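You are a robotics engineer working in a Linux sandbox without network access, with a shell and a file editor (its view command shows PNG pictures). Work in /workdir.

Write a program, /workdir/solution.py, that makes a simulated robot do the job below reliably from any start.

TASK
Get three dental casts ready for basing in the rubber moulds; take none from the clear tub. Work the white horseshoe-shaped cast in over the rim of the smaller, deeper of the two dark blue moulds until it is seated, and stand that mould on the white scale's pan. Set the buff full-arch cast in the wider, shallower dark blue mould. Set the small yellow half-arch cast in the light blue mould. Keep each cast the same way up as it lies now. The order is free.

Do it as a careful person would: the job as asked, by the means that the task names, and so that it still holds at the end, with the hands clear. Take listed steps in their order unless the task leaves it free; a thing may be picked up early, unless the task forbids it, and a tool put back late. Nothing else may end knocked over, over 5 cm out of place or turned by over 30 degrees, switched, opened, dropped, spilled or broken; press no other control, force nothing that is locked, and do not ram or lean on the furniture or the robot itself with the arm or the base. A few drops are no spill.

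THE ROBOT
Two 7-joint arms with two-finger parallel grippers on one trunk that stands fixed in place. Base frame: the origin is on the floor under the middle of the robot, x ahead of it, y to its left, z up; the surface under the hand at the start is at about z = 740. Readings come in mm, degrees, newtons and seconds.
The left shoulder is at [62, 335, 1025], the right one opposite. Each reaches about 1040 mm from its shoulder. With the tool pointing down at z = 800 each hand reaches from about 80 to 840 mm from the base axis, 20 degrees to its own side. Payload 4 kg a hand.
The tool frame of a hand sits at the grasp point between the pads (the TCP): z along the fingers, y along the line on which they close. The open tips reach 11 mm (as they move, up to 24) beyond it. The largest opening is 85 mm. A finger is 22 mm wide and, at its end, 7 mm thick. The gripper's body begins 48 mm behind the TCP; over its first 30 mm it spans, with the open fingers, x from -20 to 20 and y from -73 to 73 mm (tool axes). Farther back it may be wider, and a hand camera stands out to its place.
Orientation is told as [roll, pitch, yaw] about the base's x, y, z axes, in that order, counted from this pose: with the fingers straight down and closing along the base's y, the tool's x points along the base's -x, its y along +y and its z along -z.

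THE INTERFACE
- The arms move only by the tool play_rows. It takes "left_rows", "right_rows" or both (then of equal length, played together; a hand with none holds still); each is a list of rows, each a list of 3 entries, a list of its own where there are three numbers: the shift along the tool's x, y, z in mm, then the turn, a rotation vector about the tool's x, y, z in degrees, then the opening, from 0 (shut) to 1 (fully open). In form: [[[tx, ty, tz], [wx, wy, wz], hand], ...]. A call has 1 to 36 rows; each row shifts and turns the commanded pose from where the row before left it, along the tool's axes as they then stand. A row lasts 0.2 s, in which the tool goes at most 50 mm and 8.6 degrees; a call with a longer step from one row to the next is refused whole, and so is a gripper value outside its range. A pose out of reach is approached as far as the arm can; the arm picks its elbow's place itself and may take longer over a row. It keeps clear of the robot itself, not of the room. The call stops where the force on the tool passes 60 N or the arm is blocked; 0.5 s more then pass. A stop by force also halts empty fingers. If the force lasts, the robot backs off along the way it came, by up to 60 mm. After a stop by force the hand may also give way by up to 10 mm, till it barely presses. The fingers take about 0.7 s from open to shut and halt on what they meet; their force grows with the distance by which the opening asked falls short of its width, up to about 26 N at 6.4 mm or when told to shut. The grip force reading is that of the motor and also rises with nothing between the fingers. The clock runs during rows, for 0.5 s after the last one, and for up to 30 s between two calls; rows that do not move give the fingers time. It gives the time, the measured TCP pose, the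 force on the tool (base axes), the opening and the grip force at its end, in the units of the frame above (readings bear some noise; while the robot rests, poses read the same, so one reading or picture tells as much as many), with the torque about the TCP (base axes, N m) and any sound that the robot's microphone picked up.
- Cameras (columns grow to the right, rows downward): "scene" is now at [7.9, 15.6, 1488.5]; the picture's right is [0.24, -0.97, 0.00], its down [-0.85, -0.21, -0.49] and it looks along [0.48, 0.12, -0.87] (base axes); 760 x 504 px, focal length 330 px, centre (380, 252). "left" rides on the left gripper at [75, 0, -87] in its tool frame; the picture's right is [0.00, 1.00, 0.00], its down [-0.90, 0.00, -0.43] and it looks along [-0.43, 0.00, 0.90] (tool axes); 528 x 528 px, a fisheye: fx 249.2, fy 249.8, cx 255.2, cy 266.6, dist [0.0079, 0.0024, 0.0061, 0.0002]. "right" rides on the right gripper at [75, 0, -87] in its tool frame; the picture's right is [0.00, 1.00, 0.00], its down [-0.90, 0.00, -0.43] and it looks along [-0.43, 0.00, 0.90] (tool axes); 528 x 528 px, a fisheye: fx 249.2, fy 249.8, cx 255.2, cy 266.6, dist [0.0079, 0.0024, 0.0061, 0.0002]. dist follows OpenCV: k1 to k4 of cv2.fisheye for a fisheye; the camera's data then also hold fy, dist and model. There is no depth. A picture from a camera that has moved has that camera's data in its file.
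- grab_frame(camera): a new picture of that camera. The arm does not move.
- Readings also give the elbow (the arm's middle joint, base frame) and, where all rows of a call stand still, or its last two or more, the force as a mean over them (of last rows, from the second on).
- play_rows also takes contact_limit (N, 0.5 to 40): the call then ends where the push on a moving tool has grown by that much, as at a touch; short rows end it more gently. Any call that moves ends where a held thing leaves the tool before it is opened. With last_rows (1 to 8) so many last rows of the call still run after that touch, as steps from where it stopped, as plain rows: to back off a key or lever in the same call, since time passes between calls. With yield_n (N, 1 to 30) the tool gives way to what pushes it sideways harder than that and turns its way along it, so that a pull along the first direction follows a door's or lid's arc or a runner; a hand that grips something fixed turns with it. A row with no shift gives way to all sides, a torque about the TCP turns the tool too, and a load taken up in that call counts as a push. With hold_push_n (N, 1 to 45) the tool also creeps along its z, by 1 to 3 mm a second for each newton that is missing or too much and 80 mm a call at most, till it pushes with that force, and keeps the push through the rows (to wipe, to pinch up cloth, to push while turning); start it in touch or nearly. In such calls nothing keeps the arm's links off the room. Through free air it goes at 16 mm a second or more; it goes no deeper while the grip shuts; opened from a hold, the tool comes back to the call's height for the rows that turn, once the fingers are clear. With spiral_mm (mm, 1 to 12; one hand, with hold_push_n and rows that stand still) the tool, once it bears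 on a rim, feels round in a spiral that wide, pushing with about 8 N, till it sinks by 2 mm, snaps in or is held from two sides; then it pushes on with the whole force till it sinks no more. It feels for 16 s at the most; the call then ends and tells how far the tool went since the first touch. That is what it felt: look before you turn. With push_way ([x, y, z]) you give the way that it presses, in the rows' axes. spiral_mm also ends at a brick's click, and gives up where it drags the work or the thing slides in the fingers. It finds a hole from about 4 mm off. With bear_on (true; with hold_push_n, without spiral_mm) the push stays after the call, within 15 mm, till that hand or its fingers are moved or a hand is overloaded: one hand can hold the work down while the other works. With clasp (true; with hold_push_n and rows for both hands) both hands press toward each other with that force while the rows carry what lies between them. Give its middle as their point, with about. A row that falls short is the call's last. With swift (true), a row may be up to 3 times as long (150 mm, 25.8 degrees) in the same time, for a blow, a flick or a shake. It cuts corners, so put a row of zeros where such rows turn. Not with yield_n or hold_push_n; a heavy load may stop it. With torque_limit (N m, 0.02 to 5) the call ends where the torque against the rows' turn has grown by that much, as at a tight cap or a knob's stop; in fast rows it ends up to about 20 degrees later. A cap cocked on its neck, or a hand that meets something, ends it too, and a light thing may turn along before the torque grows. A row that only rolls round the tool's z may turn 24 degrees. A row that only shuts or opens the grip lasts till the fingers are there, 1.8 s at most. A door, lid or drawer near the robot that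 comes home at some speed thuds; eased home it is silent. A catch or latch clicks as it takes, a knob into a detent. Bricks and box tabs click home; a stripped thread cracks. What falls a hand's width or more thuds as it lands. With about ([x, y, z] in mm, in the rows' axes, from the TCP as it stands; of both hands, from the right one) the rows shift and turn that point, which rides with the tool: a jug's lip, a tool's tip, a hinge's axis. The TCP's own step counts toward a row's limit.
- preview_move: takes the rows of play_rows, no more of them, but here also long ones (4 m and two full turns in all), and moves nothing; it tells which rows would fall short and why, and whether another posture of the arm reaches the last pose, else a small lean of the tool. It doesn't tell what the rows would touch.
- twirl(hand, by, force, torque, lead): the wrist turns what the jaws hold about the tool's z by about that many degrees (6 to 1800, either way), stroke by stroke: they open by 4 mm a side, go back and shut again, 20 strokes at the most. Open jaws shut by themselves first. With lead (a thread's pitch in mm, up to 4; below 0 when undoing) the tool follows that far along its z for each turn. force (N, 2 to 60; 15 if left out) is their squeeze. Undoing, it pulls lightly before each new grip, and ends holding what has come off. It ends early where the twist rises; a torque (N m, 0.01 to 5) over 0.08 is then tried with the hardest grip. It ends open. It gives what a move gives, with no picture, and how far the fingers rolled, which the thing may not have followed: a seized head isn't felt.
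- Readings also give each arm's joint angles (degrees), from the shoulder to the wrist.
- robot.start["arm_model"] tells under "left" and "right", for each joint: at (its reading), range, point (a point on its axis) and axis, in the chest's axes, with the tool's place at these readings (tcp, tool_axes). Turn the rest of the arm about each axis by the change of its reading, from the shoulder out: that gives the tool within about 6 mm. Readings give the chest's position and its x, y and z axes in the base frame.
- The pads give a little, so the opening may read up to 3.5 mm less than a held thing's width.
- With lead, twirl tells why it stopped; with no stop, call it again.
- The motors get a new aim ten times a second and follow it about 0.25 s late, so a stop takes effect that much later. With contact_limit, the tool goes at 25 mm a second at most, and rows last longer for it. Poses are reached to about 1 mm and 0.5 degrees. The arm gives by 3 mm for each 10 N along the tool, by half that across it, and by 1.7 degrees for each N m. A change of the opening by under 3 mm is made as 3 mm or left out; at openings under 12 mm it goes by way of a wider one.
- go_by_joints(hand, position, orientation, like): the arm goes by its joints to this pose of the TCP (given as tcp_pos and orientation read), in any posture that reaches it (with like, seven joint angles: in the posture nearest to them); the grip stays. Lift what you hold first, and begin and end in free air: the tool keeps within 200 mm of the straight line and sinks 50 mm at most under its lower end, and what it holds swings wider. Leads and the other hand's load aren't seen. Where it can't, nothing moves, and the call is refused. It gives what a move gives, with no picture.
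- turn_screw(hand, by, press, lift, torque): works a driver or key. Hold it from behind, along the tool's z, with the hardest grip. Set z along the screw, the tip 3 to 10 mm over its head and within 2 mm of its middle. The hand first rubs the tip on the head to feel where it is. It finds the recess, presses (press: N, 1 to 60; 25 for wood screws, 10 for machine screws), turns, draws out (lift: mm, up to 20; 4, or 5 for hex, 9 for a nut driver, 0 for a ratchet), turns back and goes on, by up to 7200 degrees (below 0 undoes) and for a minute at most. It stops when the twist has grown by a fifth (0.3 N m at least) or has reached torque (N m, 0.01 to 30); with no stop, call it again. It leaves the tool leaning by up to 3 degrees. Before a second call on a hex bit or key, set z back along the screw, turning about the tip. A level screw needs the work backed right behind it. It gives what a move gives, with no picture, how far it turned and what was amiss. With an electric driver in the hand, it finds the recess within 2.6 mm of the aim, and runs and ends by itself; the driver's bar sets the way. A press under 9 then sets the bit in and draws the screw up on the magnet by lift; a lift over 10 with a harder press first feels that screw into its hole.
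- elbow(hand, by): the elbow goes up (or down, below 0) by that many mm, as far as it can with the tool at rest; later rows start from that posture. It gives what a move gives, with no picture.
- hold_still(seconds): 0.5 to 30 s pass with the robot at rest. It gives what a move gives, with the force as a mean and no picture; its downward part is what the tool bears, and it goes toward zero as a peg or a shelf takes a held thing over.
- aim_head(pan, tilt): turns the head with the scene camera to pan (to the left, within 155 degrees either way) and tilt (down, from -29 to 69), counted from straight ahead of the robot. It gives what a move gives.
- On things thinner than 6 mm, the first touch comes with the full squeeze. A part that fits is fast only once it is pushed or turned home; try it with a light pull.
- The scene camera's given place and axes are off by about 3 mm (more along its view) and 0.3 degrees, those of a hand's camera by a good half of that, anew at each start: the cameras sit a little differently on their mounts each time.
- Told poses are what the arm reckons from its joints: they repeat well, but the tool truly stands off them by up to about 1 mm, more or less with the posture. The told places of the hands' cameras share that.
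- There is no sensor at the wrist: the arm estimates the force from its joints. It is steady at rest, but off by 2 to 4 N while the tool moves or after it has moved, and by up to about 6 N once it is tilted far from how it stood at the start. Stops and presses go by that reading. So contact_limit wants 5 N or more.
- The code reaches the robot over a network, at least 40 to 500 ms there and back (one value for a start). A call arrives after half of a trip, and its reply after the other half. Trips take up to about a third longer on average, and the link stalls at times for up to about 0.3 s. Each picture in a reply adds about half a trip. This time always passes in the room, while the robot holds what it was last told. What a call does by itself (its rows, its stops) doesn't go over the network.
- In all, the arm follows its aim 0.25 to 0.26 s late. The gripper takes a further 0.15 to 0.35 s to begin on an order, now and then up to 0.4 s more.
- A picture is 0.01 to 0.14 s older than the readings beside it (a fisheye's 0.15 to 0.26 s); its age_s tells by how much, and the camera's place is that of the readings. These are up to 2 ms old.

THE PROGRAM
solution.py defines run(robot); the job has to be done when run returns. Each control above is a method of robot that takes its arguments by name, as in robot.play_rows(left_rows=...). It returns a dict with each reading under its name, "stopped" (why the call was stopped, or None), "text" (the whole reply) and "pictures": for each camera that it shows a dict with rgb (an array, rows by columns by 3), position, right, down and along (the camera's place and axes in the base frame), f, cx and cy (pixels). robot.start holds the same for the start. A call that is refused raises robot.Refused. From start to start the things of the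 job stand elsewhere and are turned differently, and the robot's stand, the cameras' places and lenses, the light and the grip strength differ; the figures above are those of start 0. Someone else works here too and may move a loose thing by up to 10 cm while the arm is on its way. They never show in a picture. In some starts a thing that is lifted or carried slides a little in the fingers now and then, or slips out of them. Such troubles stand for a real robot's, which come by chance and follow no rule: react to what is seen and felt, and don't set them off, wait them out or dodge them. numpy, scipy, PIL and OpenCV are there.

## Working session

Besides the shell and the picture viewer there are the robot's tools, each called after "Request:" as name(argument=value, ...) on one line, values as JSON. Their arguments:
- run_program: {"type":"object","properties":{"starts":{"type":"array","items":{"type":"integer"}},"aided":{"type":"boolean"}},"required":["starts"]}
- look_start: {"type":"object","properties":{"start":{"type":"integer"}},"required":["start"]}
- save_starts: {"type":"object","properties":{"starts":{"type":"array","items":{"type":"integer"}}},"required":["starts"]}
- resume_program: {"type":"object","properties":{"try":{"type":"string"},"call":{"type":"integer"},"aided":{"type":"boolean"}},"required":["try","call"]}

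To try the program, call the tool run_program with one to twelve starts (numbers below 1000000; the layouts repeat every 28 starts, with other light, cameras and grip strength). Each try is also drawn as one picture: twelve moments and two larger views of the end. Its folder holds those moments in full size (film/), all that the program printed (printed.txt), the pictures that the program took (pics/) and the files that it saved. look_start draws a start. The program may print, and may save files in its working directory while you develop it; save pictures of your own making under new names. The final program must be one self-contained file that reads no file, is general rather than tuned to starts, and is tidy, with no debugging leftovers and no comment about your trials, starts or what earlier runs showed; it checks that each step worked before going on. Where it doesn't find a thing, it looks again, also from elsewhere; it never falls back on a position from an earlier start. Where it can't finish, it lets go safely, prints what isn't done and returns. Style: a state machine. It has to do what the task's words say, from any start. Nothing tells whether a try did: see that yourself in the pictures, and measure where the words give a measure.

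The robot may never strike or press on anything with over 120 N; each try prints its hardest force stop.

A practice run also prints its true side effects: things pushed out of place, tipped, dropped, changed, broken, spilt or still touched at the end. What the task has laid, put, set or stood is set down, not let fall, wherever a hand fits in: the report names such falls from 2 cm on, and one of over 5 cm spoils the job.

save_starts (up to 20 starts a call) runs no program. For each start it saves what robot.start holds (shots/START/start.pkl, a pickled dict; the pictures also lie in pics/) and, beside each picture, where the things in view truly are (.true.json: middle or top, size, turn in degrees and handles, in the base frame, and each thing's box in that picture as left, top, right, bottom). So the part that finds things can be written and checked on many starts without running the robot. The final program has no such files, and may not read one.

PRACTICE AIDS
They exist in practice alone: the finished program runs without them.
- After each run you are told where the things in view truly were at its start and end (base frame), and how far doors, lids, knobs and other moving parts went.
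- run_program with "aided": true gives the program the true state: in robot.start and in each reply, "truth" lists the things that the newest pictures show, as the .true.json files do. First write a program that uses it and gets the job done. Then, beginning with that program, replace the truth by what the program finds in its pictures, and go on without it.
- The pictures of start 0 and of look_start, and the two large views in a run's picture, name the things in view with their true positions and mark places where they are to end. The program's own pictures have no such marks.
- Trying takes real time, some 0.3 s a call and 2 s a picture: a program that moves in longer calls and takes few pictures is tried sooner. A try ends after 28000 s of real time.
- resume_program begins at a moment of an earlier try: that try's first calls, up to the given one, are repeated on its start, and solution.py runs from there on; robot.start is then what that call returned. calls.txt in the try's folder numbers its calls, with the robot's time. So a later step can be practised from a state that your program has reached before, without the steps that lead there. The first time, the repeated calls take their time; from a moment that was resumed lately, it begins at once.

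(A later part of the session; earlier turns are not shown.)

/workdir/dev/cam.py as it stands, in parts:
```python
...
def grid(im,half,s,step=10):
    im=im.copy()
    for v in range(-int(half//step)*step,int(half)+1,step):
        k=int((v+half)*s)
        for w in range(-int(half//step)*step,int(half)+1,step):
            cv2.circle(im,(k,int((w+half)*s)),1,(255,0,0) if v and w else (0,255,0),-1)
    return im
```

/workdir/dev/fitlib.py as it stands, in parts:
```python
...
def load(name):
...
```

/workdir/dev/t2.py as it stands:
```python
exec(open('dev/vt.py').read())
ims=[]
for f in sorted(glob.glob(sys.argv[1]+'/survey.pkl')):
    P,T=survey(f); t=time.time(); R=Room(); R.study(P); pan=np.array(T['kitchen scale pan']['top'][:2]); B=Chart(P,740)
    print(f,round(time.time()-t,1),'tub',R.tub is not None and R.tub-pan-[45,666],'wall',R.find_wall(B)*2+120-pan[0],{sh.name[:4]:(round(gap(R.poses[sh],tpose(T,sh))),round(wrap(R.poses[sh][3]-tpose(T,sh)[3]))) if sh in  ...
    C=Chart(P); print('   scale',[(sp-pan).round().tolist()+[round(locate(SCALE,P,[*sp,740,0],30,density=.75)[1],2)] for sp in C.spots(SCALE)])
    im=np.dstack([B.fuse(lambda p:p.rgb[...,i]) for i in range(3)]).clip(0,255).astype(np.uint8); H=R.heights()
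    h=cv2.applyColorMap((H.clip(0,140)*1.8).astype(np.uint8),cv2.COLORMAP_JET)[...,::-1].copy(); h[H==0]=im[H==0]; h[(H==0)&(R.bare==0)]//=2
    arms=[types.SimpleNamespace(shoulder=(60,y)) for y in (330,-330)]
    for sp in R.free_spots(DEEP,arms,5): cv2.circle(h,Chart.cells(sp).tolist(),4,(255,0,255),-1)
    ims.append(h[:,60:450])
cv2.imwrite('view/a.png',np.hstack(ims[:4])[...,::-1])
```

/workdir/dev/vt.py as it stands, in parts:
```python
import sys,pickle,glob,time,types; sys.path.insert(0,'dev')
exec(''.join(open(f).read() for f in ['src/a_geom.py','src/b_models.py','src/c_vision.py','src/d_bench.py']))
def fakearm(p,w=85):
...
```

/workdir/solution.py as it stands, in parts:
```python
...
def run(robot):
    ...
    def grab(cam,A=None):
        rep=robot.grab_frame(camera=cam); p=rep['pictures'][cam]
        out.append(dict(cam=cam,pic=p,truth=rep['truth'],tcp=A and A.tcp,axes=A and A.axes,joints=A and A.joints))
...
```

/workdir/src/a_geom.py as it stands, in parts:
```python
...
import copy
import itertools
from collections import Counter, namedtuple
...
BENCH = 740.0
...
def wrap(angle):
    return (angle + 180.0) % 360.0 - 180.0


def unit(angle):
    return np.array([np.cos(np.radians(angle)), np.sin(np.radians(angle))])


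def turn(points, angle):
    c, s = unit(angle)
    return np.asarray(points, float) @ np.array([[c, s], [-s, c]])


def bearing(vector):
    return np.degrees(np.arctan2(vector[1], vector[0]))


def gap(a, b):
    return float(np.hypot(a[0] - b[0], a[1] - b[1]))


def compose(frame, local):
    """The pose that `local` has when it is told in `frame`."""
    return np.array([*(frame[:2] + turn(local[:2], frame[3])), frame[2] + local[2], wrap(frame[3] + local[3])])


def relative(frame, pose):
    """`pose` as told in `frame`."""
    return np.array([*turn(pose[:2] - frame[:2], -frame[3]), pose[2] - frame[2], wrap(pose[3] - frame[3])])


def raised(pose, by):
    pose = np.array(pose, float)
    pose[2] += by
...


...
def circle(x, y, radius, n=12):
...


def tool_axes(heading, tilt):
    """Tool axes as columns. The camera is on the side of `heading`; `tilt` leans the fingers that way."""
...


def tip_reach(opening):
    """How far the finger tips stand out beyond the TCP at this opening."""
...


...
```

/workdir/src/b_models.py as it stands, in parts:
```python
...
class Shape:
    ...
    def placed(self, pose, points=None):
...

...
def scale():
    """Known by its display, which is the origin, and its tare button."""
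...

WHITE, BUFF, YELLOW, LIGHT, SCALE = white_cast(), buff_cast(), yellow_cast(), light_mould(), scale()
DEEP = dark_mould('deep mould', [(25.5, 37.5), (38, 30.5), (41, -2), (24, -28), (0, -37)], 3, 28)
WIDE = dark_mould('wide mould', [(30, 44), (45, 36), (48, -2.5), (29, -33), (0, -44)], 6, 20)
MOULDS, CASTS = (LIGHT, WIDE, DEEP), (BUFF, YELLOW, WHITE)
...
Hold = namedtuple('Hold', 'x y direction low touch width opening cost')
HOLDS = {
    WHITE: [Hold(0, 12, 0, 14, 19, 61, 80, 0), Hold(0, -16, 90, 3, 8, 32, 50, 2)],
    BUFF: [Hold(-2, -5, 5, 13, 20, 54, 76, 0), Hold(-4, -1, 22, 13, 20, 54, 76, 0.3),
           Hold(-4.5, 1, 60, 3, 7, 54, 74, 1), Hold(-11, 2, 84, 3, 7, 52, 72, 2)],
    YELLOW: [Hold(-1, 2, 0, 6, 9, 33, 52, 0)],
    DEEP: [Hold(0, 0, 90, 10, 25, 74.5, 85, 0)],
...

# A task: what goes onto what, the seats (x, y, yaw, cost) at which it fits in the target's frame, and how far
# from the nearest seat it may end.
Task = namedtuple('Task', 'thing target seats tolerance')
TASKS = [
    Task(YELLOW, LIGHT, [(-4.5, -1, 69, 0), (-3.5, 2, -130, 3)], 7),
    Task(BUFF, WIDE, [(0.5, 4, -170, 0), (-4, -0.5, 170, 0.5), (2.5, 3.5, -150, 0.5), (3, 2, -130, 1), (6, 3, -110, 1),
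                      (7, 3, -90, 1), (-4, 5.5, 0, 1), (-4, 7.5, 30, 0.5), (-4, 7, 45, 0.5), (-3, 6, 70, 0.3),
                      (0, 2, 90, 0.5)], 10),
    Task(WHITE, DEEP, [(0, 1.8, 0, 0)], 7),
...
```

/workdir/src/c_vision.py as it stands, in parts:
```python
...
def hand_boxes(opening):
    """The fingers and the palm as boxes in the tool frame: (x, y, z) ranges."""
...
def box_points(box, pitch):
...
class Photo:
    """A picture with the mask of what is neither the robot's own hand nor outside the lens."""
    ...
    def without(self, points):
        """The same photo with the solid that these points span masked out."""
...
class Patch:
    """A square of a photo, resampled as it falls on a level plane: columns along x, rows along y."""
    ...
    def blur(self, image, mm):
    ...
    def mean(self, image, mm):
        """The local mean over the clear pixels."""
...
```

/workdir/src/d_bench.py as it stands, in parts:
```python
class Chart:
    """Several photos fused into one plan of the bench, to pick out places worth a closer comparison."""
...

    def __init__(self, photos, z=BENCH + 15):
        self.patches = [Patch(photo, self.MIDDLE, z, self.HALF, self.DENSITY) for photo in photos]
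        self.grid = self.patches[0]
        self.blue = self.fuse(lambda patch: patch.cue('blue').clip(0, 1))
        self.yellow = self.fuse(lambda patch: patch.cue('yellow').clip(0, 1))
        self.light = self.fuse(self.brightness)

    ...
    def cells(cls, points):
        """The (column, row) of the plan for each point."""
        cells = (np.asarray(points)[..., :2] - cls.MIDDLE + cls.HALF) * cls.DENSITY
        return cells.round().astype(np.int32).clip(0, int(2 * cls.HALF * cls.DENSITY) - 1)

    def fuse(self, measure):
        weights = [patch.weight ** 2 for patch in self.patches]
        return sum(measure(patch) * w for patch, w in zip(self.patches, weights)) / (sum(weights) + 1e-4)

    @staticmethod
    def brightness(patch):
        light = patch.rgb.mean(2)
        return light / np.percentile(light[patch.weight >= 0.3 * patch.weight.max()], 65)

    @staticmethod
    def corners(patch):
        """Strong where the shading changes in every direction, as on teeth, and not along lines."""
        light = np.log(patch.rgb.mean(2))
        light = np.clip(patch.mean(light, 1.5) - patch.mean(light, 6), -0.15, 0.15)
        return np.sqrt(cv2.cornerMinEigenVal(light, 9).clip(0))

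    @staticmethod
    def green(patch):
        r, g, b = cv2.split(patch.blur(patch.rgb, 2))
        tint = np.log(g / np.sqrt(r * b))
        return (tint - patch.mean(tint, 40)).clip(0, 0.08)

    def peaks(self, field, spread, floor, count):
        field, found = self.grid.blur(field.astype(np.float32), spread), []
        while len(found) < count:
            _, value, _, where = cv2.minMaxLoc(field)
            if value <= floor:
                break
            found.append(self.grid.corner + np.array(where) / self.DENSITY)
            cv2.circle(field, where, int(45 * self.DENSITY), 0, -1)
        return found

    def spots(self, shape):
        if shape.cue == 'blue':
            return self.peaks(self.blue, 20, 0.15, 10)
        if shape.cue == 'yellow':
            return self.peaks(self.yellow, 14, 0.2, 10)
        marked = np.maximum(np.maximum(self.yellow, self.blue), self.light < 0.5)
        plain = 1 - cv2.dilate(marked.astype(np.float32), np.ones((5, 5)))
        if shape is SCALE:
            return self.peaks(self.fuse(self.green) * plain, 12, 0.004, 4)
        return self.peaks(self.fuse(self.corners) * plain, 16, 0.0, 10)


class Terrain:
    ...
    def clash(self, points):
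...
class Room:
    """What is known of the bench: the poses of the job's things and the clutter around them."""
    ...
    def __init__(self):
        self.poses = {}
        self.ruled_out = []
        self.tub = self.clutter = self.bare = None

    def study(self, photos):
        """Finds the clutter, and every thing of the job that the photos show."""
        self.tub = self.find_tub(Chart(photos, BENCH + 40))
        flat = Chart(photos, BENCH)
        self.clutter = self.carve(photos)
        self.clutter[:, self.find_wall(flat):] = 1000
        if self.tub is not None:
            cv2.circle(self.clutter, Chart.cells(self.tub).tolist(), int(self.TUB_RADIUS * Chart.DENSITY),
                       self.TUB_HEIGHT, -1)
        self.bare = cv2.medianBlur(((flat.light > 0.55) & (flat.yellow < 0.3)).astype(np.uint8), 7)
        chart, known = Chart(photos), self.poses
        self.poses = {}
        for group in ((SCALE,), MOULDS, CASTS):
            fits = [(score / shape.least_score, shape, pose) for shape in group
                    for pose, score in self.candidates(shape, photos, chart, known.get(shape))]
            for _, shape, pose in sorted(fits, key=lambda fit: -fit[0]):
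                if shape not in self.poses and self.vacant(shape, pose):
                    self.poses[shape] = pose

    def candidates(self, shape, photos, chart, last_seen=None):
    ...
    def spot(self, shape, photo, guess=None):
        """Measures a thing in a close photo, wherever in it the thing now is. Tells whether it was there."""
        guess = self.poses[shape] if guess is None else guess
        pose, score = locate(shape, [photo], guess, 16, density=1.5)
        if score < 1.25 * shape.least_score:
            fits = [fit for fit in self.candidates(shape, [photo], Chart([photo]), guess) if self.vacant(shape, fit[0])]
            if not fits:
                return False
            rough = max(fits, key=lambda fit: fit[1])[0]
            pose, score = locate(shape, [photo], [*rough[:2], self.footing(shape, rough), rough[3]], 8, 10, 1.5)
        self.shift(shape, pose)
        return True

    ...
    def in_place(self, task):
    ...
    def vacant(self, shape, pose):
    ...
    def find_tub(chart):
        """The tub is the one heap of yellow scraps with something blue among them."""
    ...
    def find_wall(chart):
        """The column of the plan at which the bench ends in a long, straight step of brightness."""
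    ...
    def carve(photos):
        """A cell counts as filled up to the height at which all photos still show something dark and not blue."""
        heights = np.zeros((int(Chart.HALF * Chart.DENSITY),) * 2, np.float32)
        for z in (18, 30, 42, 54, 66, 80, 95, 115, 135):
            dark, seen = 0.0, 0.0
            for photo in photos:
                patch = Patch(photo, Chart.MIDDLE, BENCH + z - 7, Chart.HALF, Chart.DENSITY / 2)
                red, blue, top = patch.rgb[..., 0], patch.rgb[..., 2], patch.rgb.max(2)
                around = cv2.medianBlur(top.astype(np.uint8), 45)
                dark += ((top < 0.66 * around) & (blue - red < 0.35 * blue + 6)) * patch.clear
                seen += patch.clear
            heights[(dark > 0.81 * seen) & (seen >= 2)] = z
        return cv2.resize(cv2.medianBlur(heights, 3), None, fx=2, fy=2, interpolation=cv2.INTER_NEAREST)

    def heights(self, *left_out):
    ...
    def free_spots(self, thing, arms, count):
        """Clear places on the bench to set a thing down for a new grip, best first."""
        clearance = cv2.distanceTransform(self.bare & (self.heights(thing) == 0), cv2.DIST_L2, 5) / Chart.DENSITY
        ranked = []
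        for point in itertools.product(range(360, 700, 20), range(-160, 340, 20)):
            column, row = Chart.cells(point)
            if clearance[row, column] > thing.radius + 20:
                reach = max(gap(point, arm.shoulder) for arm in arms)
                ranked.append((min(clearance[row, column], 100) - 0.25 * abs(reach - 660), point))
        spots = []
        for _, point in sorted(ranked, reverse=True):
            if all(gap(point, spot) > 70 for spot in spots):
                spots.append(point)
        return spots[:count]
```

View /workdir/view/a.png

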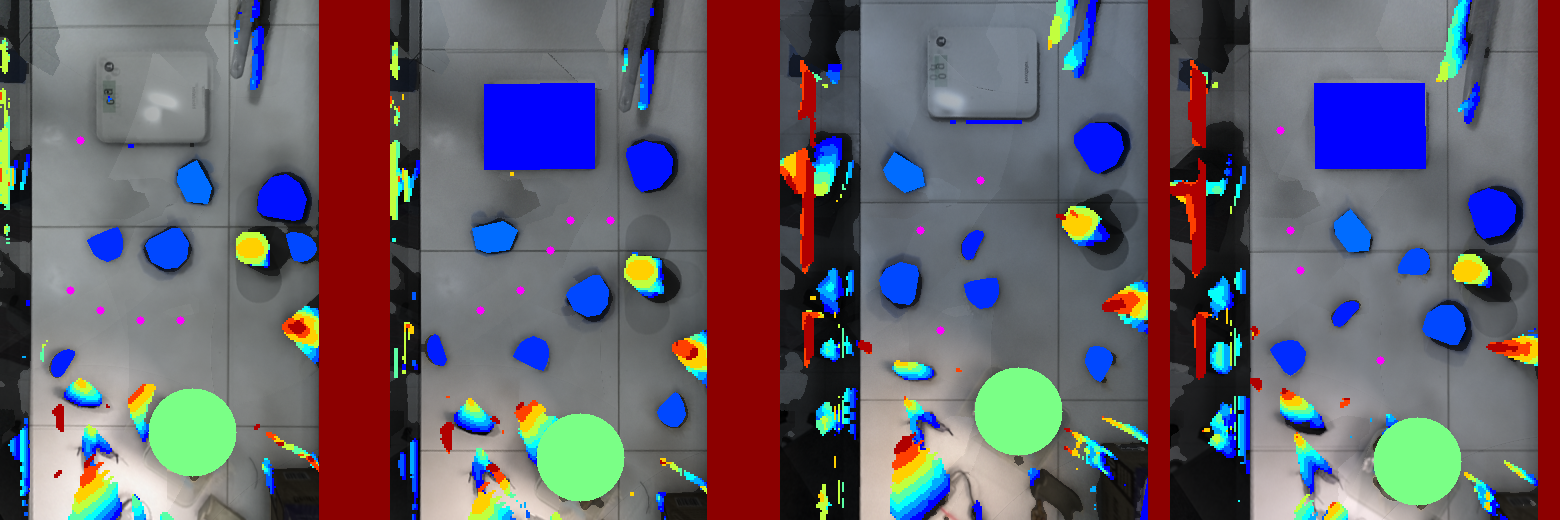

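```bash
cd /workdir && python3 - <<'EOF'
s=open('src/d_bench.py').read()
s=s.replace('''    def __init__(self, photos, z=BENCH + 15):
        self.patches = [Patch(photo, self.MIDDLE, z, self.HALF, self.DENSITY) for photo in photos]
''','''    def __init__(self, photos, z, strip=slice(None)):
        self.patches = [Patch(photo, self.MIDDLE, z, self.HALF, self.DENSITY) for photo in photos]
        self.on_bench = np.zeros_like(self.patches[0].clear)
        self.on_bench[:, strip] = 1
''')
s=s.replace("(sum(weights) + 1e-4)","(sum(weights) + 1e-3)")
s=s.replace("self.grid.blur(field.astype(np.float32), spread), []","self.grid.blur((field * self.on_bench).astype(np.float32), spread), []")
s=s.replace('''        return (tint - patch.mean(tint, 40)).clip(0, 0.08)
''','''        return (tint - patch.mean(tint, 40)).clip(0, 0.06) * patch.cue('ink').clip(0, 1)
''').replace("plain, 12, 0.004, 4)","plain, 14, 0.001, 6)")
s=s.replace("self.tub = self.clutter = self.bare = None","self.tub = self.clutter = self.strip = None")
s=s.replace('''        self.tub = self.find_tub(Chart(photos, BENCH + 40))
        flat = Chart(photos, BENCH)
        self.clutter = self.carve(photos)
        self.clutter[:, self.find_wall(flat):] = 1000
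''','''        self.strip = self.find_strip(Chart(photos, BENCH))
        self.tub = self.find_tub(Chart(photos, BENCH + 40, self.strip))
        self.clutter = self.carve(photos)
        self.clutter[:, :self.strip.start + 3] = 0
        self.clutter[:, self.strip.stop:] = 1000
''')
s=s.replace('''        self.bare = cv2.medianBlur(((flat.light > 0.55) & (flat.yellow < 0.3)).astype(np.uint8), 7)
        chart, known = Chart(photos), self.poses
''','''        chart, known = Chart(photos, BENCH + 15, self.strip), self.poses
''')
s=s.replace('''            fits = [fit for fit in self.candidates(shape, [photo], Chart([photo]), guess) if self.vacant(shape, fit[0])]
''','''            chart = Chart([photo], BENCH + 15, self.strip)
            fits = [fit for fit in self.candidates(shape, [photo], chart, guess) if self.vacant(shape, fit[0])]
''')
a=s.index("    @staticmethod\n    def find_wall"); b=s.index("    @staticmethod\n    def carve")
s=s[:a]+'''    @staticmethod
    def find_strip(chart):
        """The plan's columns from the bench's front edge to the wall: both are long, straight steps in brightness."""
        (near, right), (middle, left), (far, _) = Chart.cells([(180, -250), (640, 420), (1080, 0)])
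        light = cv2.medianBlur(np.log(chart.light[right:left] + 0.05).astype(np.float32), 5)
        rise = np.median(light[:, 6:] - light[:, :-6], axis=0)
        return slice(near + 3 + int(rise[near:middle].argmax()), middle + 3 + int(rise[middle:far].argmin()))

'''+s[b:]
s=s.replace('''        for z in (18, 30, 42, 54, 66, 80, 95, 115, 135):
''','''        grounded = None
        for z in (18, 30, 42, 54, 66, 80, 95, 115, 135):
''').replace('''            heights[(dark > 0.81 * seen) & (seen >= 2)] = z
''','''            grounded = dark > 0.45 * seen if grounded is None else grounded
            heights[grounded & (dark > 0.81 * seen) & (seen >= 2)] = z
''')
s=s.replace('''        clearance = cv2.distanceTransform(self.bare & (self.heights(thing) == 0), cv2.DIST_L2, 5) / Chart.DENSITY
''','''        bare = (self.heights(thing) == 0).astype(np.uint8)
        bare[:, :self.strip.start] = 0
        clearance = cv2.distanceTransform(bare, cv2.DIST_L2, 5) / Chart.DENSITY
''')
open('src/d_bench.py','w').write(s)
s=open('dev/t2.py').read()
s=s.replace("R.find_wall(B)*2+120-pan[0]","np.array([R.strip.start,R.strip.stop])*2+120-pan[0]").replace("C=Chart(P);","C=Chart(P,755,R.strip);").replace("; h[(H==0)&(R.bare==0)]//=2","")
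open('dev/t2.py','w').write(s)
EOF
python3 dev/t2.py 'runs/009*'
cat > src/e_arm.py <<'EOF'

# ---------------------------------------------------------------- moving

class Setback(Exception):
    """A step did not work out."""


REAR_BOXES = [((-38, 38), (-45, 45), (-150, -80)),    # the gripper's base
              ((38, 96), (-14, 14), (-114, -82)),     # the hand camera
              ((-45, 78), (-47, 47), (-190, -150)),   # the wrist's vision module
              ((-50, 50), (-50, 50), (-360, -190))]   # the wrist


@functools.lru_cache(None)
def hand_points(opening):
    return np.vstack([box_points(box, 11) for box in hand_boxes(opening)] + [box_points(box, 30) for box in REAR_BOXES])


def hand_at(pose, opening):
    """Points that fill the hand at this pose."""
    return pose[:3] + hand_points(round(opening)) @ tool_axes(*pose[3:]).T


def excess(value, limit, unit_size):
    return (max(value - limit, 0.0) / unit_size) ** 2


class Arm:
    UPPER, FORE, HAND = 420.8, 314.4, 310.0
    LEVEL = np.diag([-1.0, 1.0, -1.0])
    FULL = 85.0

    def __init__(self, robot, side):
        self.robot, self.side = robot, side
        self.sign = 1 if side == 'left' else -1
        self.shoulder = np.array([60.0, 330.0 * self.sign, 1025.0])
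        self.rest = np.array([340.0, 470.0 * self.sign, 1000.0, 26.5 * self.sign, 0.0])
        self.opening = self.FULL
        self.read(robot.start)

    def read(self, reply):
        self.tcp = np.array(reply[self.side + '_tcp_pos'], float)
        self.axes = Rotation.from_euler('xyz', reply[self.side + '_orientation'], degrees=True).as_matrix() @ self.LEVEL
        self.width = float(reply[self.side + '_grip_width'])
        self.joints = reply[self.side + '_joint angles']
        self.pose = np.array([*self.tcp, bearing(self.axes[:, 1]) + 90, np.degrees(np.arcsin(self.axes[2, 0]))])

    def strain(self, pose):
        """What this pose costs the arm with its elbow up: infinite out of reach, at a joint limit or a singularity."""
        axes = tool_axes(*pose[3:])
        wrist = pose[:3] - self.HAND * axes[:, 2] - self.shoulder
        span = np.linalg.norm(wrist)
        if not 250 < span < 727:
            return np.inf
        lift = np.arcsin(wrist[2] / span) + np.arccos((self.UPPER ** 2 + span ** 2 - self.FORE ** 2)
                                                      / (2 * self.UPPER * span))
        out = wrist[:2] / np.hypot(*wrist[:2])
        forearm = (wrist - self.UPPER * np.array([*(np.cos(lift) * out), np.sin(lift)])) / self.FORE
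        fx, fy, fz = forearm @ axes
        bend = np.degrees(np.arccos(np.clip(fz, -1, 1)))
        spin = abs(np.degrees(np.arctan2(fy, fx)))
        twist = np.degrees(np.arccos(np.clip([-out[1], out[0], 0] @ axes @ [fy, -fx, 0] / np.hypot(fx, fy), -1, 1)))
        if not 12 < bend < 112 or spin > 166 or twist > 105:
            return np.inf
        across = -self.sign * pose[1]
        return (excess(span, 695, 14) + excess(-bend, -32, 7) + excess(spin, 115, 22) + excess(twist, 55, 20)
                + excess(across, 240, 30))

    def facing(self, pose):
        """The pose with its heading counted so that the wrist never turns through its stop."""
        azimuth = bearing(pose[:2] - self.shoulder[:2])
        return np.array([*pose[:3], azimuth + wrap(pose[3] - azimuth), pose[4]])

    def between(self, poses, mm, degrees):
        """Evenly spaced poses along straight legs, without the first."""
        steps = []
        for a, b in zip(poses, poses[1:]):
            a, b = self.facing(a), self.facing(b)
            count = int(max(np.linalg.norm(b[:3] - a[:3]) / mm, np.linalg.norm(b[3:] - a[3:]) / degrees)) + 1
            steps += list(np.linspace(a, b, count + 1)[1:])
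        return steps

    def play(self, rows, **limits):
        for first in range(0, len(rows), 36):
            reply = self.robot.play_rows(**{self.side + '_rows': rows[first:first + 36]}, **limits)
            self.read(reply)
            if reply['stopped']:
                return reply['stopped']
        return None

    def still(self, count):
        return [[[0.0] * 3, [0.0] * 3, self.opening / self.FULL] for _ in range(count)]

    def rows(self, poses, step):
        rows, tcp, axes = [], self.tcp, self.axes
        for pose in self.between([self.pose, *poses], step, 7.5):
            turned = tool_axes(*pose[3:])
            rotation = Rotation.from_matrix(axes.T @ turned).as_rotvec(degrees=True)
            rows.append([((pose[:3] - tcp) @ axes).tolist(), rotation.tolist(), self.opening / self.FULL])
            tcp, axes = pose[:3], turned
        return rows

    def go(self, *poses, step=40.0):
        """Moves through the poses in free air and comes to rest at the last."""
        stopped = self.play(self.rows(poses, step) + self.still(1))
        if stopped and self.opening > 0 and 'left the tool' in stopped:
            stopped = self.play(self.rows(poses[-1:], step) + self.still(1))
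        if stopped:
            raise Setback(f'the {self.side} arm was stopped: {stopped}')
        if np.linalg.norm(self.tcp - poses[-1][:3]) > 12 or abs(wrap(self.pose[3] - poses[-1][3])) > 6:
            raise Setback(f'the {self.side} arm fell short of its goal')

    def feel(self, pose, force):
        """Moves slowly toward the pose till something pushes back. Gives how far above it the hand ended."""
        self.play(self.rows([pose], 4.0), contact_limit=force)
        return self.tcp[2] - pose[2]

    def set_opening(self, opening):
        self.opening = min(opening, self.FULL)
        self.play(self.still(2))

    def contorted(self):
        return self.joints[1] < 0 or self.joints[5] < 5 or abs(self.joints[2]) > 100 or abs(self.joints[4]) > 120

    def home(self):
        """Goes to the rest pose by the joints, which also restores the elbow-up posture."""
        orientation = Rotation.from_matrix(tool_axes(*self.rest[3:]) @ self.LEVEL).as_euler('xyz', degrees=True)
        self.read(self.robot.go_by_joints(hand=self.side, position=self.rest[:3].tolist(),
                                          orientation=orientation.tolist(), like=[-self.rest[3], 15, 0, 100, 0, 65, 0]))

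    def photo(self):
        return Photo(self.robot.grab_frame(camera=self.side)['pictures'][self.side], self)

EOF
cat > src/f_plan.py <<'EOF'

# ---------------------------------------------------------------- planning

HOVER = 45.0
TILTS = (0, 10, 18, 25, 30, 35, 40, 45)
LONGEST_FALL = 16.0
REGRIP_COST = 5.0


class Grip:
    """How a thing sits in a hand: its pose in a level frame at the TCP that faces along the hand's heading."""

    def __init__(self, arm, thing, hold, flip, tilt):
        self.arm, self.thing, self.hold, self.tilt = arm, thing, hold, tilt
        cos, sin = unit(tilt)
        self.tip_depth = tip_reach(hold.width) * cos + 11 * sin
        height = max(hold.low - 4 * sin, 2.5) + self.tip_depth
        yaw = -(hold.direction + 90 + flip)
        self.local = np.array([*([(height - hold.touch) * sin / cos, 0] - turn(hold[:2], yaw)), -height, yaw])

    def hand_for(self, pose):
        heading = pose[3] - self.local[3]
        return np.array([*(pose[:2] - turn(self.local[:2], heading)), pose[2] - self.local[2], heading, self.tilt])

    def thing_at(self, hand):
        return compose(hand, self.local)

    def fall(self, target):
        """How far above its seat the thing is when the finger tips have come down to the target's rim."""
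        if target is None:
            return 0.0
        return max(target.rim - target.floor + 1 + self.local[2] + self.tip_depth, 0.0)

    def points(self, hand):
        return np.vstack([hand_at(hand, self.hold.width), self.thing.placed(self.thing_at(hand))])


Move = namedtuple('Move', 'cost grip target seat')


def seats_of(task, target_pose):
    return [(compose(target_pose, [x, y, task.target.floor, yaw]), cost) for x, y, yaw, cost in task.seats]


def standing_cost(arm, hand, opening, terrain, bound):
    """The cost of working at this pose and of hovering over it; infinite once it passes the bound."""
    cost = max(arm.strain(hand), arm.strain(raised(hand, HOVER)))
    if cost < bound:
        cost += max(terrain.clash(hand_at(pose, opening)) for pose in (hand, raised(hand, HOVER)))
    return cost if cost < bound else np.inf


def best_seat(grip, target, seats, terrain, bound):
    best = Move(bound, None, target, None)
    for seat, cost in seats:
        hand = raised(grip.hand_for(seat), grip.fall(target))
        cost += standing_cost(grip.arm, hand, grip.hold.width + 10, terrain, best.cost - cost)
        if cost < best.cost:
            best = Move(cost, grip, target, seat)
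    return best


def best_move(arms, thing, start, target, seats, terrains, bound, favourite=None):
    """The cheapest way for one hand to take the thing at `start` and set it on one of the seats."""
    best = Move(bound, None, target, None)
    for tilt, hold, arm, flip in itertools.product(TILTS, HOLDS[thing], arms, (0, 180)):
        cost = hold.cost + (tilt / 20) ** 2 + 0.5 * (tilt > 0) + 0.5 * (arm.sign < 0)
        if cost >= best.cost:
            continue
        grip = Grip(arm, thing, hold, flip, tilt)
        if grip.fall(target) > LONGEST_FALL:
            continue
        hand = grip.hand_for(start)
        cost += (grip.fall(target) / 10) ** 2
        if favourite is not None:
            cost += 2.0 * (arm is not favourite) + min(abs(wrap(hand[3] - favourite.pose[3])) / 20, 1.5)
        cost += standing_cost(arm, hand, hold.opening, terrains[0], best.cost - cost)
        if cost < best.cost:
            move = best_seat(grip, target, seats, terrains[1], best.cost - cost)
            if move.grip:
                best = move._replace(cost=cost + move.cost)
    return best


def plan(room, arms, task, favourite=None):
    """The next move toward the task: straight to the target, or first by way of a clear place on the bench."""
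    thing, target = task.thing, task.target
    start, seats = room.poses[thing], seats_of(task, room.poses[target])
    terrains = room.terrain(thing), room.terrain(thing, target)
    best = best_move(arms, thing, start, target, seats, terrains, 150.0, favourite)
    for moved in (thing, target) if target in HOLDS else (thing,):
        if best.cost < REGRIP_COST + 3:
            break
        around = room.terrain(moved)
        for spot, yaw in itertools.product(room.free_spots(moved, arms, 4), range(-180, 180, 30)):
            stop = np.array([*spot, BENCH, yaw])
            first = best_move(arms, moved, room.poses[moved], None, [(stop, REGRIP_COST)], (around, around),
                              best.cost, favourite)
            if first.grip:
                then = (stop, target, seats) if moved is thing else (start, target, seats_of(task, stop))
                second = best_move(arms, thing, *then, terrains, best.cost - first.cost)
                if second.grip:
                    best = first._replace(cost=first.cost + second.cost)
    return best if best.grip else None


def route(arm, goal, terrain, grip=None):
    """Waypoints to the goal over and around the clutter: low with a load, well clear of everything without."""
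    start, goal = arm.facing(arm.pose), arm.facing(goal)
    aside = turn(unit(bearing(goal - start)), 90)
    base = min(start[2], goal[2])
    ways = []
    for lift, detour in itertools.product((0, 20, 45, 70, 105), (0, 70, -70, 140, -140)):
        first, last = raised(start, max(base + lift - start[2], 0)), raised(goal, max(base + lift - goal[2], 0))
        via = (first + last) / 2 + [*(detour * aside), 0, 0, 0]
        if grip:
            ways.append((lift / 12 + abs(detour) / 70, [first, via, last, goal]))
        else:
            cost = abs(lift - min(70, 0.4 * gap(start, goal))) / 30 + abs(detour) / 50
            ways += [(cost, [first, via, last, goal]), (cost + 0.5, [first, via * [1, 1, 1, 1, 0], last, goal])]
    best, best_cost = None, np.inf
    for cost, way in sorted(ways, key=lambda way: way[0]):
        if cost >= best_cost:
            break
        poses = arm.between([start, *way], 18, 12)
        cost += max(arm.strain(pose) for pose in poses)
        if cost < best_cost:
            cost += max(terrain.clash(grip.points(pose) if grip else hand_at(pose, arm.opening)) for pose in poses)
        if cost < best_cost:
            best, best_cost = way, cost
    if best is None:
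        raise Setback(f'the {arm.side} arm has no way to its goal')
    return best

EOF
cat > src/g_job.py <<'EOF'

# ---------------------------------------------------------------- the state machine

VIEWPOINTS = {'left': [(470, 270, 950, 0, 0), (680, 330, 930, 0, 20), (730, 90, 930, -20, 25)],
              'right': [(430, -80, 950, 30, 0), (680, -110, 930, 20, 20)]}
VIEW_SHIFTS = [(0, 0, 0, 0, 0), (-45, -50, 0, -25, 0), (-20, 45, -15, 20, 0)]


class Job:
    """Each state is a method that does one step, checks it, and returns the next state."""

    MOST_GRIPS, MOST_SETBACKS, MOST_SURVEYS = 7, 14, 18

    def __init__(self, robot):
        self.robot = robot
        self.arms = [Arm(robot, 'left'), Arm(robot, 'right')]
        self.room = Room()
        self.count = Counter()
        self.checked = set()    # things seen in their seats from close by
        self.dropped = set()    # things given up on
        self.changed = False    # whether anything was handled since the last survey
        self.task = self.move = self.arm = self.grip = self.taken_at = None

    def run(self):
        state = self.start
        while state:
            try:
                state = state()
            except (Setback, self.robot.Refused) as trouble:
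                print('Setback:', trouble)
                self.count['setbacks'] += 1
                state = self.recover if self.count['setbacks'] <= self.MOST_SETBACKS + 3 else self.report

    # -- helpers

    def done(self, task):
        return task.thing in self.checked and self.room.in_place(task)

    def travel(self, goal):
        held = (self.grip.thing,) if self.grip else ()
        self.arm.go(*route(self.arm, goal, self.room.terrain(*held), self.grip), step=30 if held else 42)

    def use(self, arm):
        """Makes this the working arm; the other one rests out of its way."""
        if self.arm not in (None, arm):
            self.travel(self.arm.rest)
            if self.arm.contorted():
                self.arm.home()
        self.arm = arm

    def check_load(self):
        if self.arm.width < 0.5 * self.grip.hold.width:
            raise Setback(f'the {self.grip.thing.name} is not in the hand')

    def measure_load(self, photo):
        """Updates where the thing sits in the fingers."""
        self.check_load()
        grip = self.grip
        pose, score = locate(grip.thing, [photo], grip.thing_at(self.arm.pose), 14, 35, 1.5, free_height=True)
        if score < grip.thing.least_score:
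            raise Setback(f'the {grip.thing.name} does not sit well in the hand')
        grip.local = relative(self.arm.pose, pose)
        return photo.without(grip.thing.placed(pose))

    # -- states

    def start(self):
        for arm in reversed(self.arms):
            arm.home()
        return self.survey

    def survey(self):
        """Photographs the bench with all three cameras, each time from a little elsewhere."""
        self.use(None)
        shift = np.array(VIEW_SHIFTS[self.count['surveys'] % len(VIEW_SHIFTS)], float)
        self.count['surveys'] += 1
        self.robot.aim_head(pan=8.0, tilt=52.0)
        photos = [Photo(self.robot.grab_frame(camera='scene')['pictures']['scene']), self.arms[0].photo()]
        for arm in self.arms:
            self.arm = arm
            for viewpoint in VIEWPOINTS[arm.side]:
                arm.go(viewpoint + shift)
                photos.append(arm.photo())
            arm.go(arm.rest)
        self.arm = None
        self.room.study(photos)
        self.changed = False
        return self.choose

    def choose(self):
        """Picks the next open task and plans a move for it."""
        waiting = [task for task in TASKS if not self.done(task) and task.thing not in self.dropped]
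        for task in waiting:
            if not {task.thing, task.target} <= set(self.room.poses):
                continue
            if task.thing is DEEP and any(other.target is DEEP for other in waiting):
                continue
            self.task = task
            if self.room.in_place(task):
                return self.verify
            self.move = plan(self.room, self.arms, task)
            if self.move and self.count[task.thing] < self.MOST_GRIPS:
                return self.approach
            self.dropped.add(task.thing)
            return self.choose
        if waiting and not self.changed:
            self.count['searches'] += 1
        look_again = self.changed or (waiting and self.count['searches'] <= 4)
        return self.survey if look_again and self.count['surveys'] < self.MOST_SURVEYS else self.finish

    def approach(self):
        """Hovers over the thing and measures it, till the hand stands where the plan wants it."""
        for _ in range(6):
            grip = self.move.grip
            self.use(grip.arm)
            self.arm.set_opening(grip.hold.opening)
            expected = self.room.poses[grip.thing]
            self.travel(raised(grip.hand_for(expected), HOVER))
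            if not self.room.spot(grip.thing, self.arm.photo()):
                self.room.ruled_out.append((grip.thing, expected))
                raise Setback(f'the {grip.thing.name} is not where it was seen')
            offset = relative(expected, self.room.poses[grip.thing])
            if np.hypot(*offset[:2]) < 8 and abs(offset[3]) < 8:
                return self.grasp
            if self.room.in_place(self.task):
                return self.verify
            self.move = plan(self.room, self.arms, self.task, self.arm)
            if not self.move:
                break
        raise Setback('found no steady way to the next grip')

    def grasp(self):
        grip, arm = self.move.grip, self.arm
        hand = grip.hand_for(self.room.poses[grip.thing])
        self.count[self.task.thing] += 1
        self.changed = True
        arm.go(raised(hand, HOVER), raised(hand, grip.thing.height - grip.hold.low + 6), step=15)
        if arm.feel(hand, 9) > 3.5:
            arm.go(raised(hand, HOVER), step=15)
            return self.approach if self.count[self.task.thing] < self.MOST_GRIPS else self.choose
        arm.set_opening(0)
        if abs(arm.width - grip.hold.width) > 12:
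            arm.set_opening(grip.hold.opening)
            arm.go(raised(hand, HOVER), step=15)
            return self.approach if self.count[self.task.thing] < self.MOST_GRIPS else self.choose
        self.grip, self.taken_at = grip, hand
        self.checked.discard(grip.thing)
        arm.go(raised(hand, HOVER), step=12)
        self.check_load()
        return self.carry

    def carry(self):
        """Brings the load next to its target, measures both in one photo, and lines them up."""
        grip, arm, target = self.grip, self.arm, self.move.target
        for _ in range(5):
            over = raised(grip.hand_for(self.move.seat), HOVER - (target.floor if target in MOULDS else 0))
            if target is None:
                self.travel(over)
                self.measure_load(arm.photo())
                return self.lower
            expected = self.room.poses[target]
            self.travel(self.lookout(over, expected))
            if not self.room.spot(target, self.measure_load(arm.photo())):
                self.travel(self.lookout(raised(over, 60), expected))
                if not self.room.spot(target, self.measure_load(arm.photo())):
                    raise Setback(f'the {target.name} is not where it was seen')
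            seats = [(seat, cost + abs(wrap(seat[3] - self.move.seat[3])) / 10)
                     for seat, cost in seats_of(self.task, self.room.poses[target])]
            self.move = best_seat(grip, target, seats, self.room.terrain(grip.thing, target), 80.0)
            if not self.move.grip:
                break
            if gap(expected, self.room.poses[target]) < 20:
                return self.lower
        raise Setback(f'this grip cannot set the {grip.thing.name} in place')

    def lookout(self, over, target_pose):
        """A pose from which the camera sees the target past the load."""
        terrain = self.room.terrain(self.grip.thing)
        options = []
        for back, lift in itertools.product((65, 35, 0), (0, 25, 50)):
            pose = raised(over, lift)
            pose[:2] = target_pose[:2] - back * unit(over[3])
            cost = (65 - back) / 12 + lift / 12 + self.arm.strain(pose) / 2 + terrain.clash(self.grip.points(pose))
            options.append((cost, pose))
        return min(options, key=lambda option: option[0])[1]

    def lower(self):
        """Sets the load down by touch and lets go."""
        grip, arm, target, seat = self.grip, self.arm, self.move.target, self.move.seat
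        clear = 8.0 + (target.height - target.floor if target else 0)
        self.travel(raised(grip.hand_for(seat), max(clear, 30)))
        if target in MOULDS:
            expected = self.room.poses[target]
            pose, score = locate(target, [self.measure_load(arm.photo())], expected, 12, 15, 1.5)
            if score < 0.8 * target.least_score or gap(pose, expected) > 5:
                return self.again(f'the {target.name} does not stay in place')
        fall = grip.fall(target)
        hand = raised(grip.hand_for(seat), fall)
        arm.go(raised(grip.hand_for(seat), max(clear, 20)), raised(hand, max(clear - fall, 10) - 3), step=10)
        short = arm.feel(raised(hand, -5 if fall == 0 else 0), 7) - (5 if fall == 0 else 0)
        self.check_load()
        if short > 5.5:
            arm.go(raised(grip.hand_for(seat), HOVER), step=12)
            return self.again(f'the {grip.thing.name} meets something before its seat')
        self.let_go(seat)
        if target is None:
            self.room.spot(grip.thing, arm.photo())
            return self.choose
        return self.verify

    def again(self, why):
        self.count['aims', self.grip] += 1
        if self.count['aims', self.grip] > 3:
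            raise Setback(why)
        return self.carry

    def let_go(self, pose):
        grip, self.grip = self.grip, None
        self.arm.set_opening(self.arm.width + 8)
        self.room.shift(grip.thing, pose)
        self.arm.go(raised(self.arm.pose, HOVER), step=10)

    def verify(self):
        """Looks from close by whether the thing sits in its seat."""
        task, room = self.task, self.room
        if self.arm is None or gap(self.arm.pose, room.poses[task.thing]) > 60:
            self.stand_over(task.thing)
        photo = self.arm.photo()
        if task.target is not SCALE and not room.spot(task.target, photo) or not room.spot(task.thing, photo):
            raise Setback(f'the {task.thing.name} is not seen where it was set')
        if not room.in_place(task):
            return self.choose
        if task.thing is WHITE:
            return self.press
        self.checked.add(task.thing)
        return self.choose

    def stand_over(self, thing):
        pose, terrain = self.room.poses[thing], self.room.terrain()
        options = []
        for arm, heading, tilt in itertools.product(self.arms, range(-90, 91, 30), TILTS):
            hand = np.array([*pose[:2], pose[2] + 80, heading, tilt])
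            options.append((tilt / 20 + arm.strain(hand) + terrain.clash(hand_at(hand, arm.opening)), arm, hand))
        _, arm, hand = min(options, key=lambda option: option[0])
        self.use(arm)
        self.travel(hand)

    def press(self):
        """Presses the white cast home with the finger tips, on both rows of molars and on the front teeth."""
        room, seated = self.room, True
        terrain = room.terrain(DEEP)
        self.changed = True
        for hold in PRESSES:
            seat = seats_of(self.task, room.poses[DEEP])[0][0]
            grips = [Grip(arm, WHITE, hold, flip, tilt) for arm in self.arms for flip in (0, 180) for tilt in TILTS]
            grip = min(grips, key=lambda grip: grip.tilt / 10 + 5 * (grip.arm is not self.arm)
                       + abs(wrap(grip.hand_for(seat)[3] - self.arm.pose[3])) / 180
                       + standing_cost(grip.arm, grip.hand_for(seat), hold.opening, terrain, np.inf))
            hand = grip.hand_for(seat)
            self.use(grip.arm)
            self.arm.set_opening(hold.opening)
            self.travel(raised(hand, 22))
            for force in (10, 25):
                proud = self.arm.feel(raised(hand, -8), force) - 8
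                if proud < 2.5:
                    break
            seated = seated and -5 < proud < 2.5
            self.arm.go(raised(hand, 22), step=10)
        self.arm.go(raised(hand, HOVER), step=15)
        if not seated:
            self.count[WHITE] += 2
            if self.count[WHITE] >= self.MOST_GRIPS:
                self.dropped.add(WHITE)
            raise Setback('the white cast is not seated')
        self.checked.add(WHITE)
        return self.choose

    def recover(self):
        """Sets down whatever is held, lifts the hand clear, and starts over from a new look at the bench."""
        arm, grip = self.arm, self.grip
        self.changed = True
        if grip and arm.width > 0.5 * grip.hold.width:
            if self.taken_at is not None:
                spot, self.taken_at = self.taken_at, None
                self.travel(raised(spot, HOVER))
            arm.feel(raised(arm.pose, BENCH - 12 - grip.thing_at(arm.pose)[2]), 7)
            self.let_go(grip.thing_at(arm.pose))
        elif arm:
            self.grip = None
            arm.play(arm.rows([raised(arm.pose, max(BENCH + 90 - arm.tcp[2], 0))], 15))
        if arm and (arm.contorted() or arm.strain(arm.pose) == np.inf or self.room.clutter is None):
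            safe = raised(arm.pose, max(950 - arm.tcp[2], 0))
            safe[0] = min(safe[0], 620)
            arm.play(arm.rows([raised(arm.pose, 40), safe], 30))
            arm.home()
            self.arm = None
        return self.survey if self.count['setbacks'] <= self.MOST_SETBACKS else self.finish

    def finish(self):
        self.use(None)
        return self.report

    def report(self):
        undone = [task for task in TASKS if not self.done(task)]
        for task in undone:
            print(f'Not done: the {task.thing.name} is not set in place on the {task.target.name}.')
        if not undone:
            print('Done: the three casts are in their moulds, and the deep mould stands on the scale.')


def run(robot):
    Job(robot).run()
EOF
python3 - <<'EOF'
s=open('src/a_geom.py').read().replace("import itertools","import functools\nimport itertools"); open('src/a_geom.py','w').write(s)
s=open('src/b_models.py').read().replace("\n# A task:","PRESSES = [Hold(0, 4, 0, 22, 22, 42, 42, 0), Hold(3, -20, 0, 23.5, 23.5, 12, 12, 0)]\n\n# A task:"); open('src/b_models.py','w').write(s)
EOF
cat > dev/hook.py <<'EOF'


# ======== development hook
import pickle, time, sys
_TN={WHITE:'white lower cast',BUFF:'buff upper cast',YELLOW:'numbered yellow part cast',DEEP:'medium base former',WIDE:'large base former',LIGHT:'small base former',SCALE:'kitchen scale pan'}
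_T={}; _LOG=[]; _out=open('log.txt','w'); _S={'t':0}
def _p(*a):
    print(*[np.round(x,1).tolist() if isinstance(x,np.ndarray) else round(float(x),2) if isinstance(x,(float,np.floating)) else x for x in a],file=_out,flush=True)
def _tp(sh):
    t=_T.get(_TN[sh])
    if t is None: return None
    return np.array([*(np.array(t['top'][:2])+turn([0,-104],t['yaw'])),740,t['yaw']]) if sh is SCALE else np.array([*t['centre'][:2],t['foot_top_z'][0],t['yaw']],float)
def _err(sh,p):
    t=_tp(sh)
    if t is None: return ''
    e=p-t; e[3]=wrap(e[3]); return 'err %s tilt %s'%(np.round(e,1).tolist(),_T[_TN[sh]].get('tilt'))
class _R:
    def __init__(s,r): s.r=r; s.start=r.start; s.Refused=r.Refused; s.n=0
    def __getattr__(s,k):
        def f(**a):
            rep=getattr(s.r,k)(**a); s.n+=1; _S['t']=rep.get('time_s',_S['t']); _S['n']=s.n
            if k=='grab_frame':
                for t in rep.get('truth',[]): _T[t['name']]=t
            if rep.get('stopped') and 'as much as was asked' not in rep['stopped']: _p('   STOP',s.n,rep['stopped'][:90])
            return rep
        return f
_locate=locate
def locate(shape,photos,guess,shift,*a,**k):
    p,s=_locate(shape,photos,guess,shift,*a,**k)
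    if shift<30:
        _p('    see',_S['n'],shape.name,'HAND' if k.get('free_height') else '',p,s,_err(shape,p))
        _LOG.append(('fit',shape.name,photos[0].pic,np.packbits(photos[0].clear>0),np.array(guess),p,s,_tp(shape),k.get('free_height')))
    return p,s
_study=Room.study
def _st(self,photos):
    _study(self,photos); _LOG.append(('survey',[(p.pic,np.packbits(p.clear>0)) for p in photos],dict(_T)))
    _p('    study',' '.join('%s:%s'%(sh.name[:4],'none' if sh not in self.poses else self.poses[sh].round().astype(int).tolist() if _tp(sh) is None else round(gap(self.poses[sh],_tp(sh)))) for sh in _TN),'tub',self.tub)
Room.study=_st
_plan=plan
def plan(*a):
    t=time.process_time(); m=_plan(*a)
    _p('    plan',a[2].thing.name,'none' if not m else '%s: %s tilt %d dir %d cost %.1f -> %s %s cpu %.1f'%(m.grip.thing.name,m.grip.arm.side,m.grip.tilt,m.grip.hold.direction,m.cost,m.target and m.target.name,m.seat.round().tolist(),time.process_time()-t)); return m
_route=route
def route(arm,goal,terrain,grip=None):
    w=_route(arm,goal,terrain,grip); c=max(terrain.clash(grip.points(p) if grip else hand_at(p,arm.opening)) for p in arm.between([arm.pose,*w],18,12))
    if c>7 or (grip and w[1][2]>max(goal[2],arm.pose[2])+5): _p('    route clash',c,'via',w[1],'goal',goal)
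    return w
_feel=Arm.feel
def _f(self,pose,force):
    r=_feel(self,pose,force); _p('    feel',force,'left',r); return r
Arm.feel=_f
def _wrap(name):
    f=getattr(Job,name)
    def g(self):
        a=self.arm
        _p(name,_S.get('n'),'t',round(_S['t']),*(('w',a.width,'j',[round(j) for j in a.joints]) if a and name in('grasp','carry','verify','recover') else ()))
        try: return f(self)
        except Exception as e: _p('  !!',repr(e)); raise
    setattr(Job,name,g)
for _n in 'survey approach grasp carry lower verify press recover finish'.split(): _wrap(_n)
def run(robot):
    try: Job(_R(robot)).run()
    finally: pickle.dump(_LOG,open('log.pkl','wb'))
EOF
cat > dev/mk.sh <<'EOF'
cd /workdir; cat src/[a-g]_*.py > dev/main.py
if [ "$1" = final ]; then cp dev/main.py solution.py; else cat dev/main.py dev/hook.py > solution.py; fi
python3 -m py_compile solution.py
EOF
sh dev/mk.sh
cat > dev/t4.py <<'EOF'
import sys,pickle,glob,time,types,json
exec(open('dev/main.py').read())
TN={WHITE:'white lower cast',BUFF:'buff upper cast',YELLOW:'numbered yellow part cast',DEEP:'medium base former',WIDE:'large base former',LIGHT:'small base former',SCALE:'kitchen scale pan'}
def world(s):
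    d=pickle.load(open(f'shots/{s}/start.pkl','rb')); T={}
    for c in ['scene','left','right']:
        for t in json.load(open(f'shots/{s}/pics/000_{c}.true.json'))['things']: T.setdefault(t['name'],t)
    R=Room(); pan=np.array(T[TN[SCALE]]['top'][:2])
    for sh in TN: t=T[TN[sh]]; R.poses[sh]=np.array([*(pan+turn([0,-104],-90)),740,-90]) if sh is SCALE else np.array([*t['centre'][:2],740,t['yaw']],float)
    R.clutter=np.zeros((520,520),np.float32); R.tub=pan+[60,666]; R.strip=slice(Chart.cells(pan-[252,0])[0],Chart.cells(pan+[318,0])[0]); R.clutter[:,R.strip.stop:]=1000
    for o,r,h in (((182,290),35,90),((277,450),28,135),((60,666),88,70),((-152,593),25,45)): cv2.circle(R.clutter,Chart.cells(pan+o).tolist(),r//2,h,-1)
    rob=types.SimpleNamespace(start=d); return R,[Arm(rob,'left'),Arm(rob,'right')]
def dry(R,arms):
    out=[]
    for task in TASKS:
        for i in range(4):
            if R.in_place(task): break
            t=time.time(); m=plan(R,arms,task)
            if not m: out.append(task.thing.name[:1]+':NONE'); break
            out.append('%s:%s%d/%d=%.0f%s'%(m.grip.thing.name[:1],m.grip.arm.side[0].upper(),m.grip.tilt,m.grip.hold.direction,m.cost,'' if m.target else '~(%.0fs)'%(time.time()-t)))
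            R.shift(m.grip.thing,m.seat)
    return ' '.join(out)
if __name__=='__main__':
    for s in range(28): print(s,dry(*world(s)),flush=True)
EOF
time python3 dev/t4.py
```

```text
runs/009_start13/survey.pkl 9.2 tub [21. -2.] wall [-256.  320.] {'whit': (4, 1), 'buff': (4, 1), 'yell': (1, 1), 'deep': (3, -1), 'wide': (4, 2), 'ligh': (3, 0), 'scal': (4, 0)}
   scale [[-102.0, 22.0, 0.5], [-100.0, -22.0, 0.5], [100.0, 804.0, 0.21], [164.0, 838.0, 0.11], [106.0, 654.0, 0.19], [8.0, 614.0, 0.15]]
runs/009_start25/survey.pkl 8.5 tub [17. -2.] wall [-258.  316.] {'whit': (1, 0), 'buff': (1, 0), 'yell': (1, 0), 'deep': (1, 0), 'wide': (2, 0), 'ligh': (1, 1), 'scal': (3, 0)}
   scale [[-104.0, -22.0, 0.4], [-106.0, 22.0, 0.48], [10.0, 608.0, 0.13], [184.0, -250.0, 0.15], [184.0, -18.0, 0.19], [166.0, -186.0, 0.18]]
runs/009_start26/survey.pkl 7.3 tub [13.  6.] wall [-258.  318.] {'whit': (2, 0), 'buff': (2, 0), 'yell': (1, -1), 'deep': (1, 0), 'wide': (4, 0), 'ligh': (3, 1), 'scal': (3, 0)}
   scale [[-104.0, 12.0, 0.42], [-106.0, -32.0, 0.44], [-24.0, 656.0, 0.19], [282.0, 454.0, 0.12], [188.0, -150.0, 0.19], [14.0, 680.0, 0.17]]
runs/009_start3/survey.pkl 9.1 tub [31.  6.] wall [-258.  316.] {'whit': (1, -1), 'buff': (0, 0), 'yell': (1, 1), 'deep': (1, 1), 'wide': (2, 0), 'ligh': (1, 0), 'scal': (2, 0)}
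   scale [[-104.0, 8.0, 0.52], [-102.0, -36.0, 0.5], [280.0, 462.0, 0.13], [192.0, -250.0, 0.22], [16.0, 692.0, 0.19], [186.0, -198.0, 0.21]]
0 y:L0/0=2 b:L18/22=4 w:L0/0=3 d:R0/90=0
1 y:L0/0=0 b:L10/5=1 w:L10/90=9~(1s) w:L0/0=1 d:L25/90=2
2 y:R0/0=1 b:L10/5=1 w:L0/0=2 d:L0/90=0
3 y:L0/0=0 b:L35/5=4 d:L10/90=9~(1s) w:L0/0=2 d:L18/90=1
4 y:L0/0=1 b:L10/5=1 w:L0/0=4 d:R10/90=1
5 y:L0/0=0 b:L30/5=4 w:L0/0=1 d:R0/90=1
6 y:L0/0=0 b:L30/22=4 w:L0/0=3 d:R0/90=1
7 y:R0/0=1 b:L0/5=0 w:L0/0=2 d:R0/90=0
8 y:L0/0=0 b:L25/5=3 w:L0/0=1 d:R18/90=2
9 y:L0/0=0 b:L18/5=1 w:L0/0=4 d:R0/90=1
10 y:L0/0=5 b:L35/5=6 w:L0/0=1 d:R0/90=0
11 y:L10/0=3 b:L25/5=2 w:L0/0=2 d:L10/90=1
12 y:L0/0=1 b:L25/5=2 w:L0/0=2 d:R0/90=0
13 y:L10/0=4 b:L30/5=44 w:L0/0=1 d:R0/90=0
14 y:L0/0=0 b:L30/22=4 w:L0/0=1 d:R25/90=3
15 y:L0/0=0 b:L25/22=34 w:L0/90=10~(1s) w:R10/0=3 d:R0/90=0
16 y:L0/0=0 b:L0/84=4 w:L0/0=3 d:R0/90=3
17 y:L0/0=54 b:L25/5=4 w:L0/0=1 d:R18/90=2
18 y:L0/0=1 b:L25/5=4 w:L0/0=2 d:L0/90=0
19 y:L0/0=0 b:L35/84=8 w:L0/0=5 d:L0/90=6~(0s) d:R0/90=0
20 y:L0/0=0 b:R10/22=3 w:L0/0=4 d:L18/90=1
21 y:L0/0=0 b:L18/5=2 w:L0/0=3 d:R0/90=0
22 y:L0/0=1 b:L30/5=4 w:L0/0=3 d:L18/90=1
23 y:L0/0=2 b:R35/5=7 w:L0/0=1 d:R0/90=0
24 y:L0/0=0 b:L25/5=59 d:L10/90=8~(1s) w:R0/0=2 d:R0/90=0
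25 y:R0/0=5 b:L35/5=5 w:L0/0=1 d:L0/90=0
26 y:L0/0=0 b:L45/5=9 w:L0/0=1 d:R0/90=0
27 y:L0/0=1 b:L30/5=5 w:L0/0=6 d:L10/90=3
real	0m8.762s
user	0m8.490s
sys	0m0.451s
```

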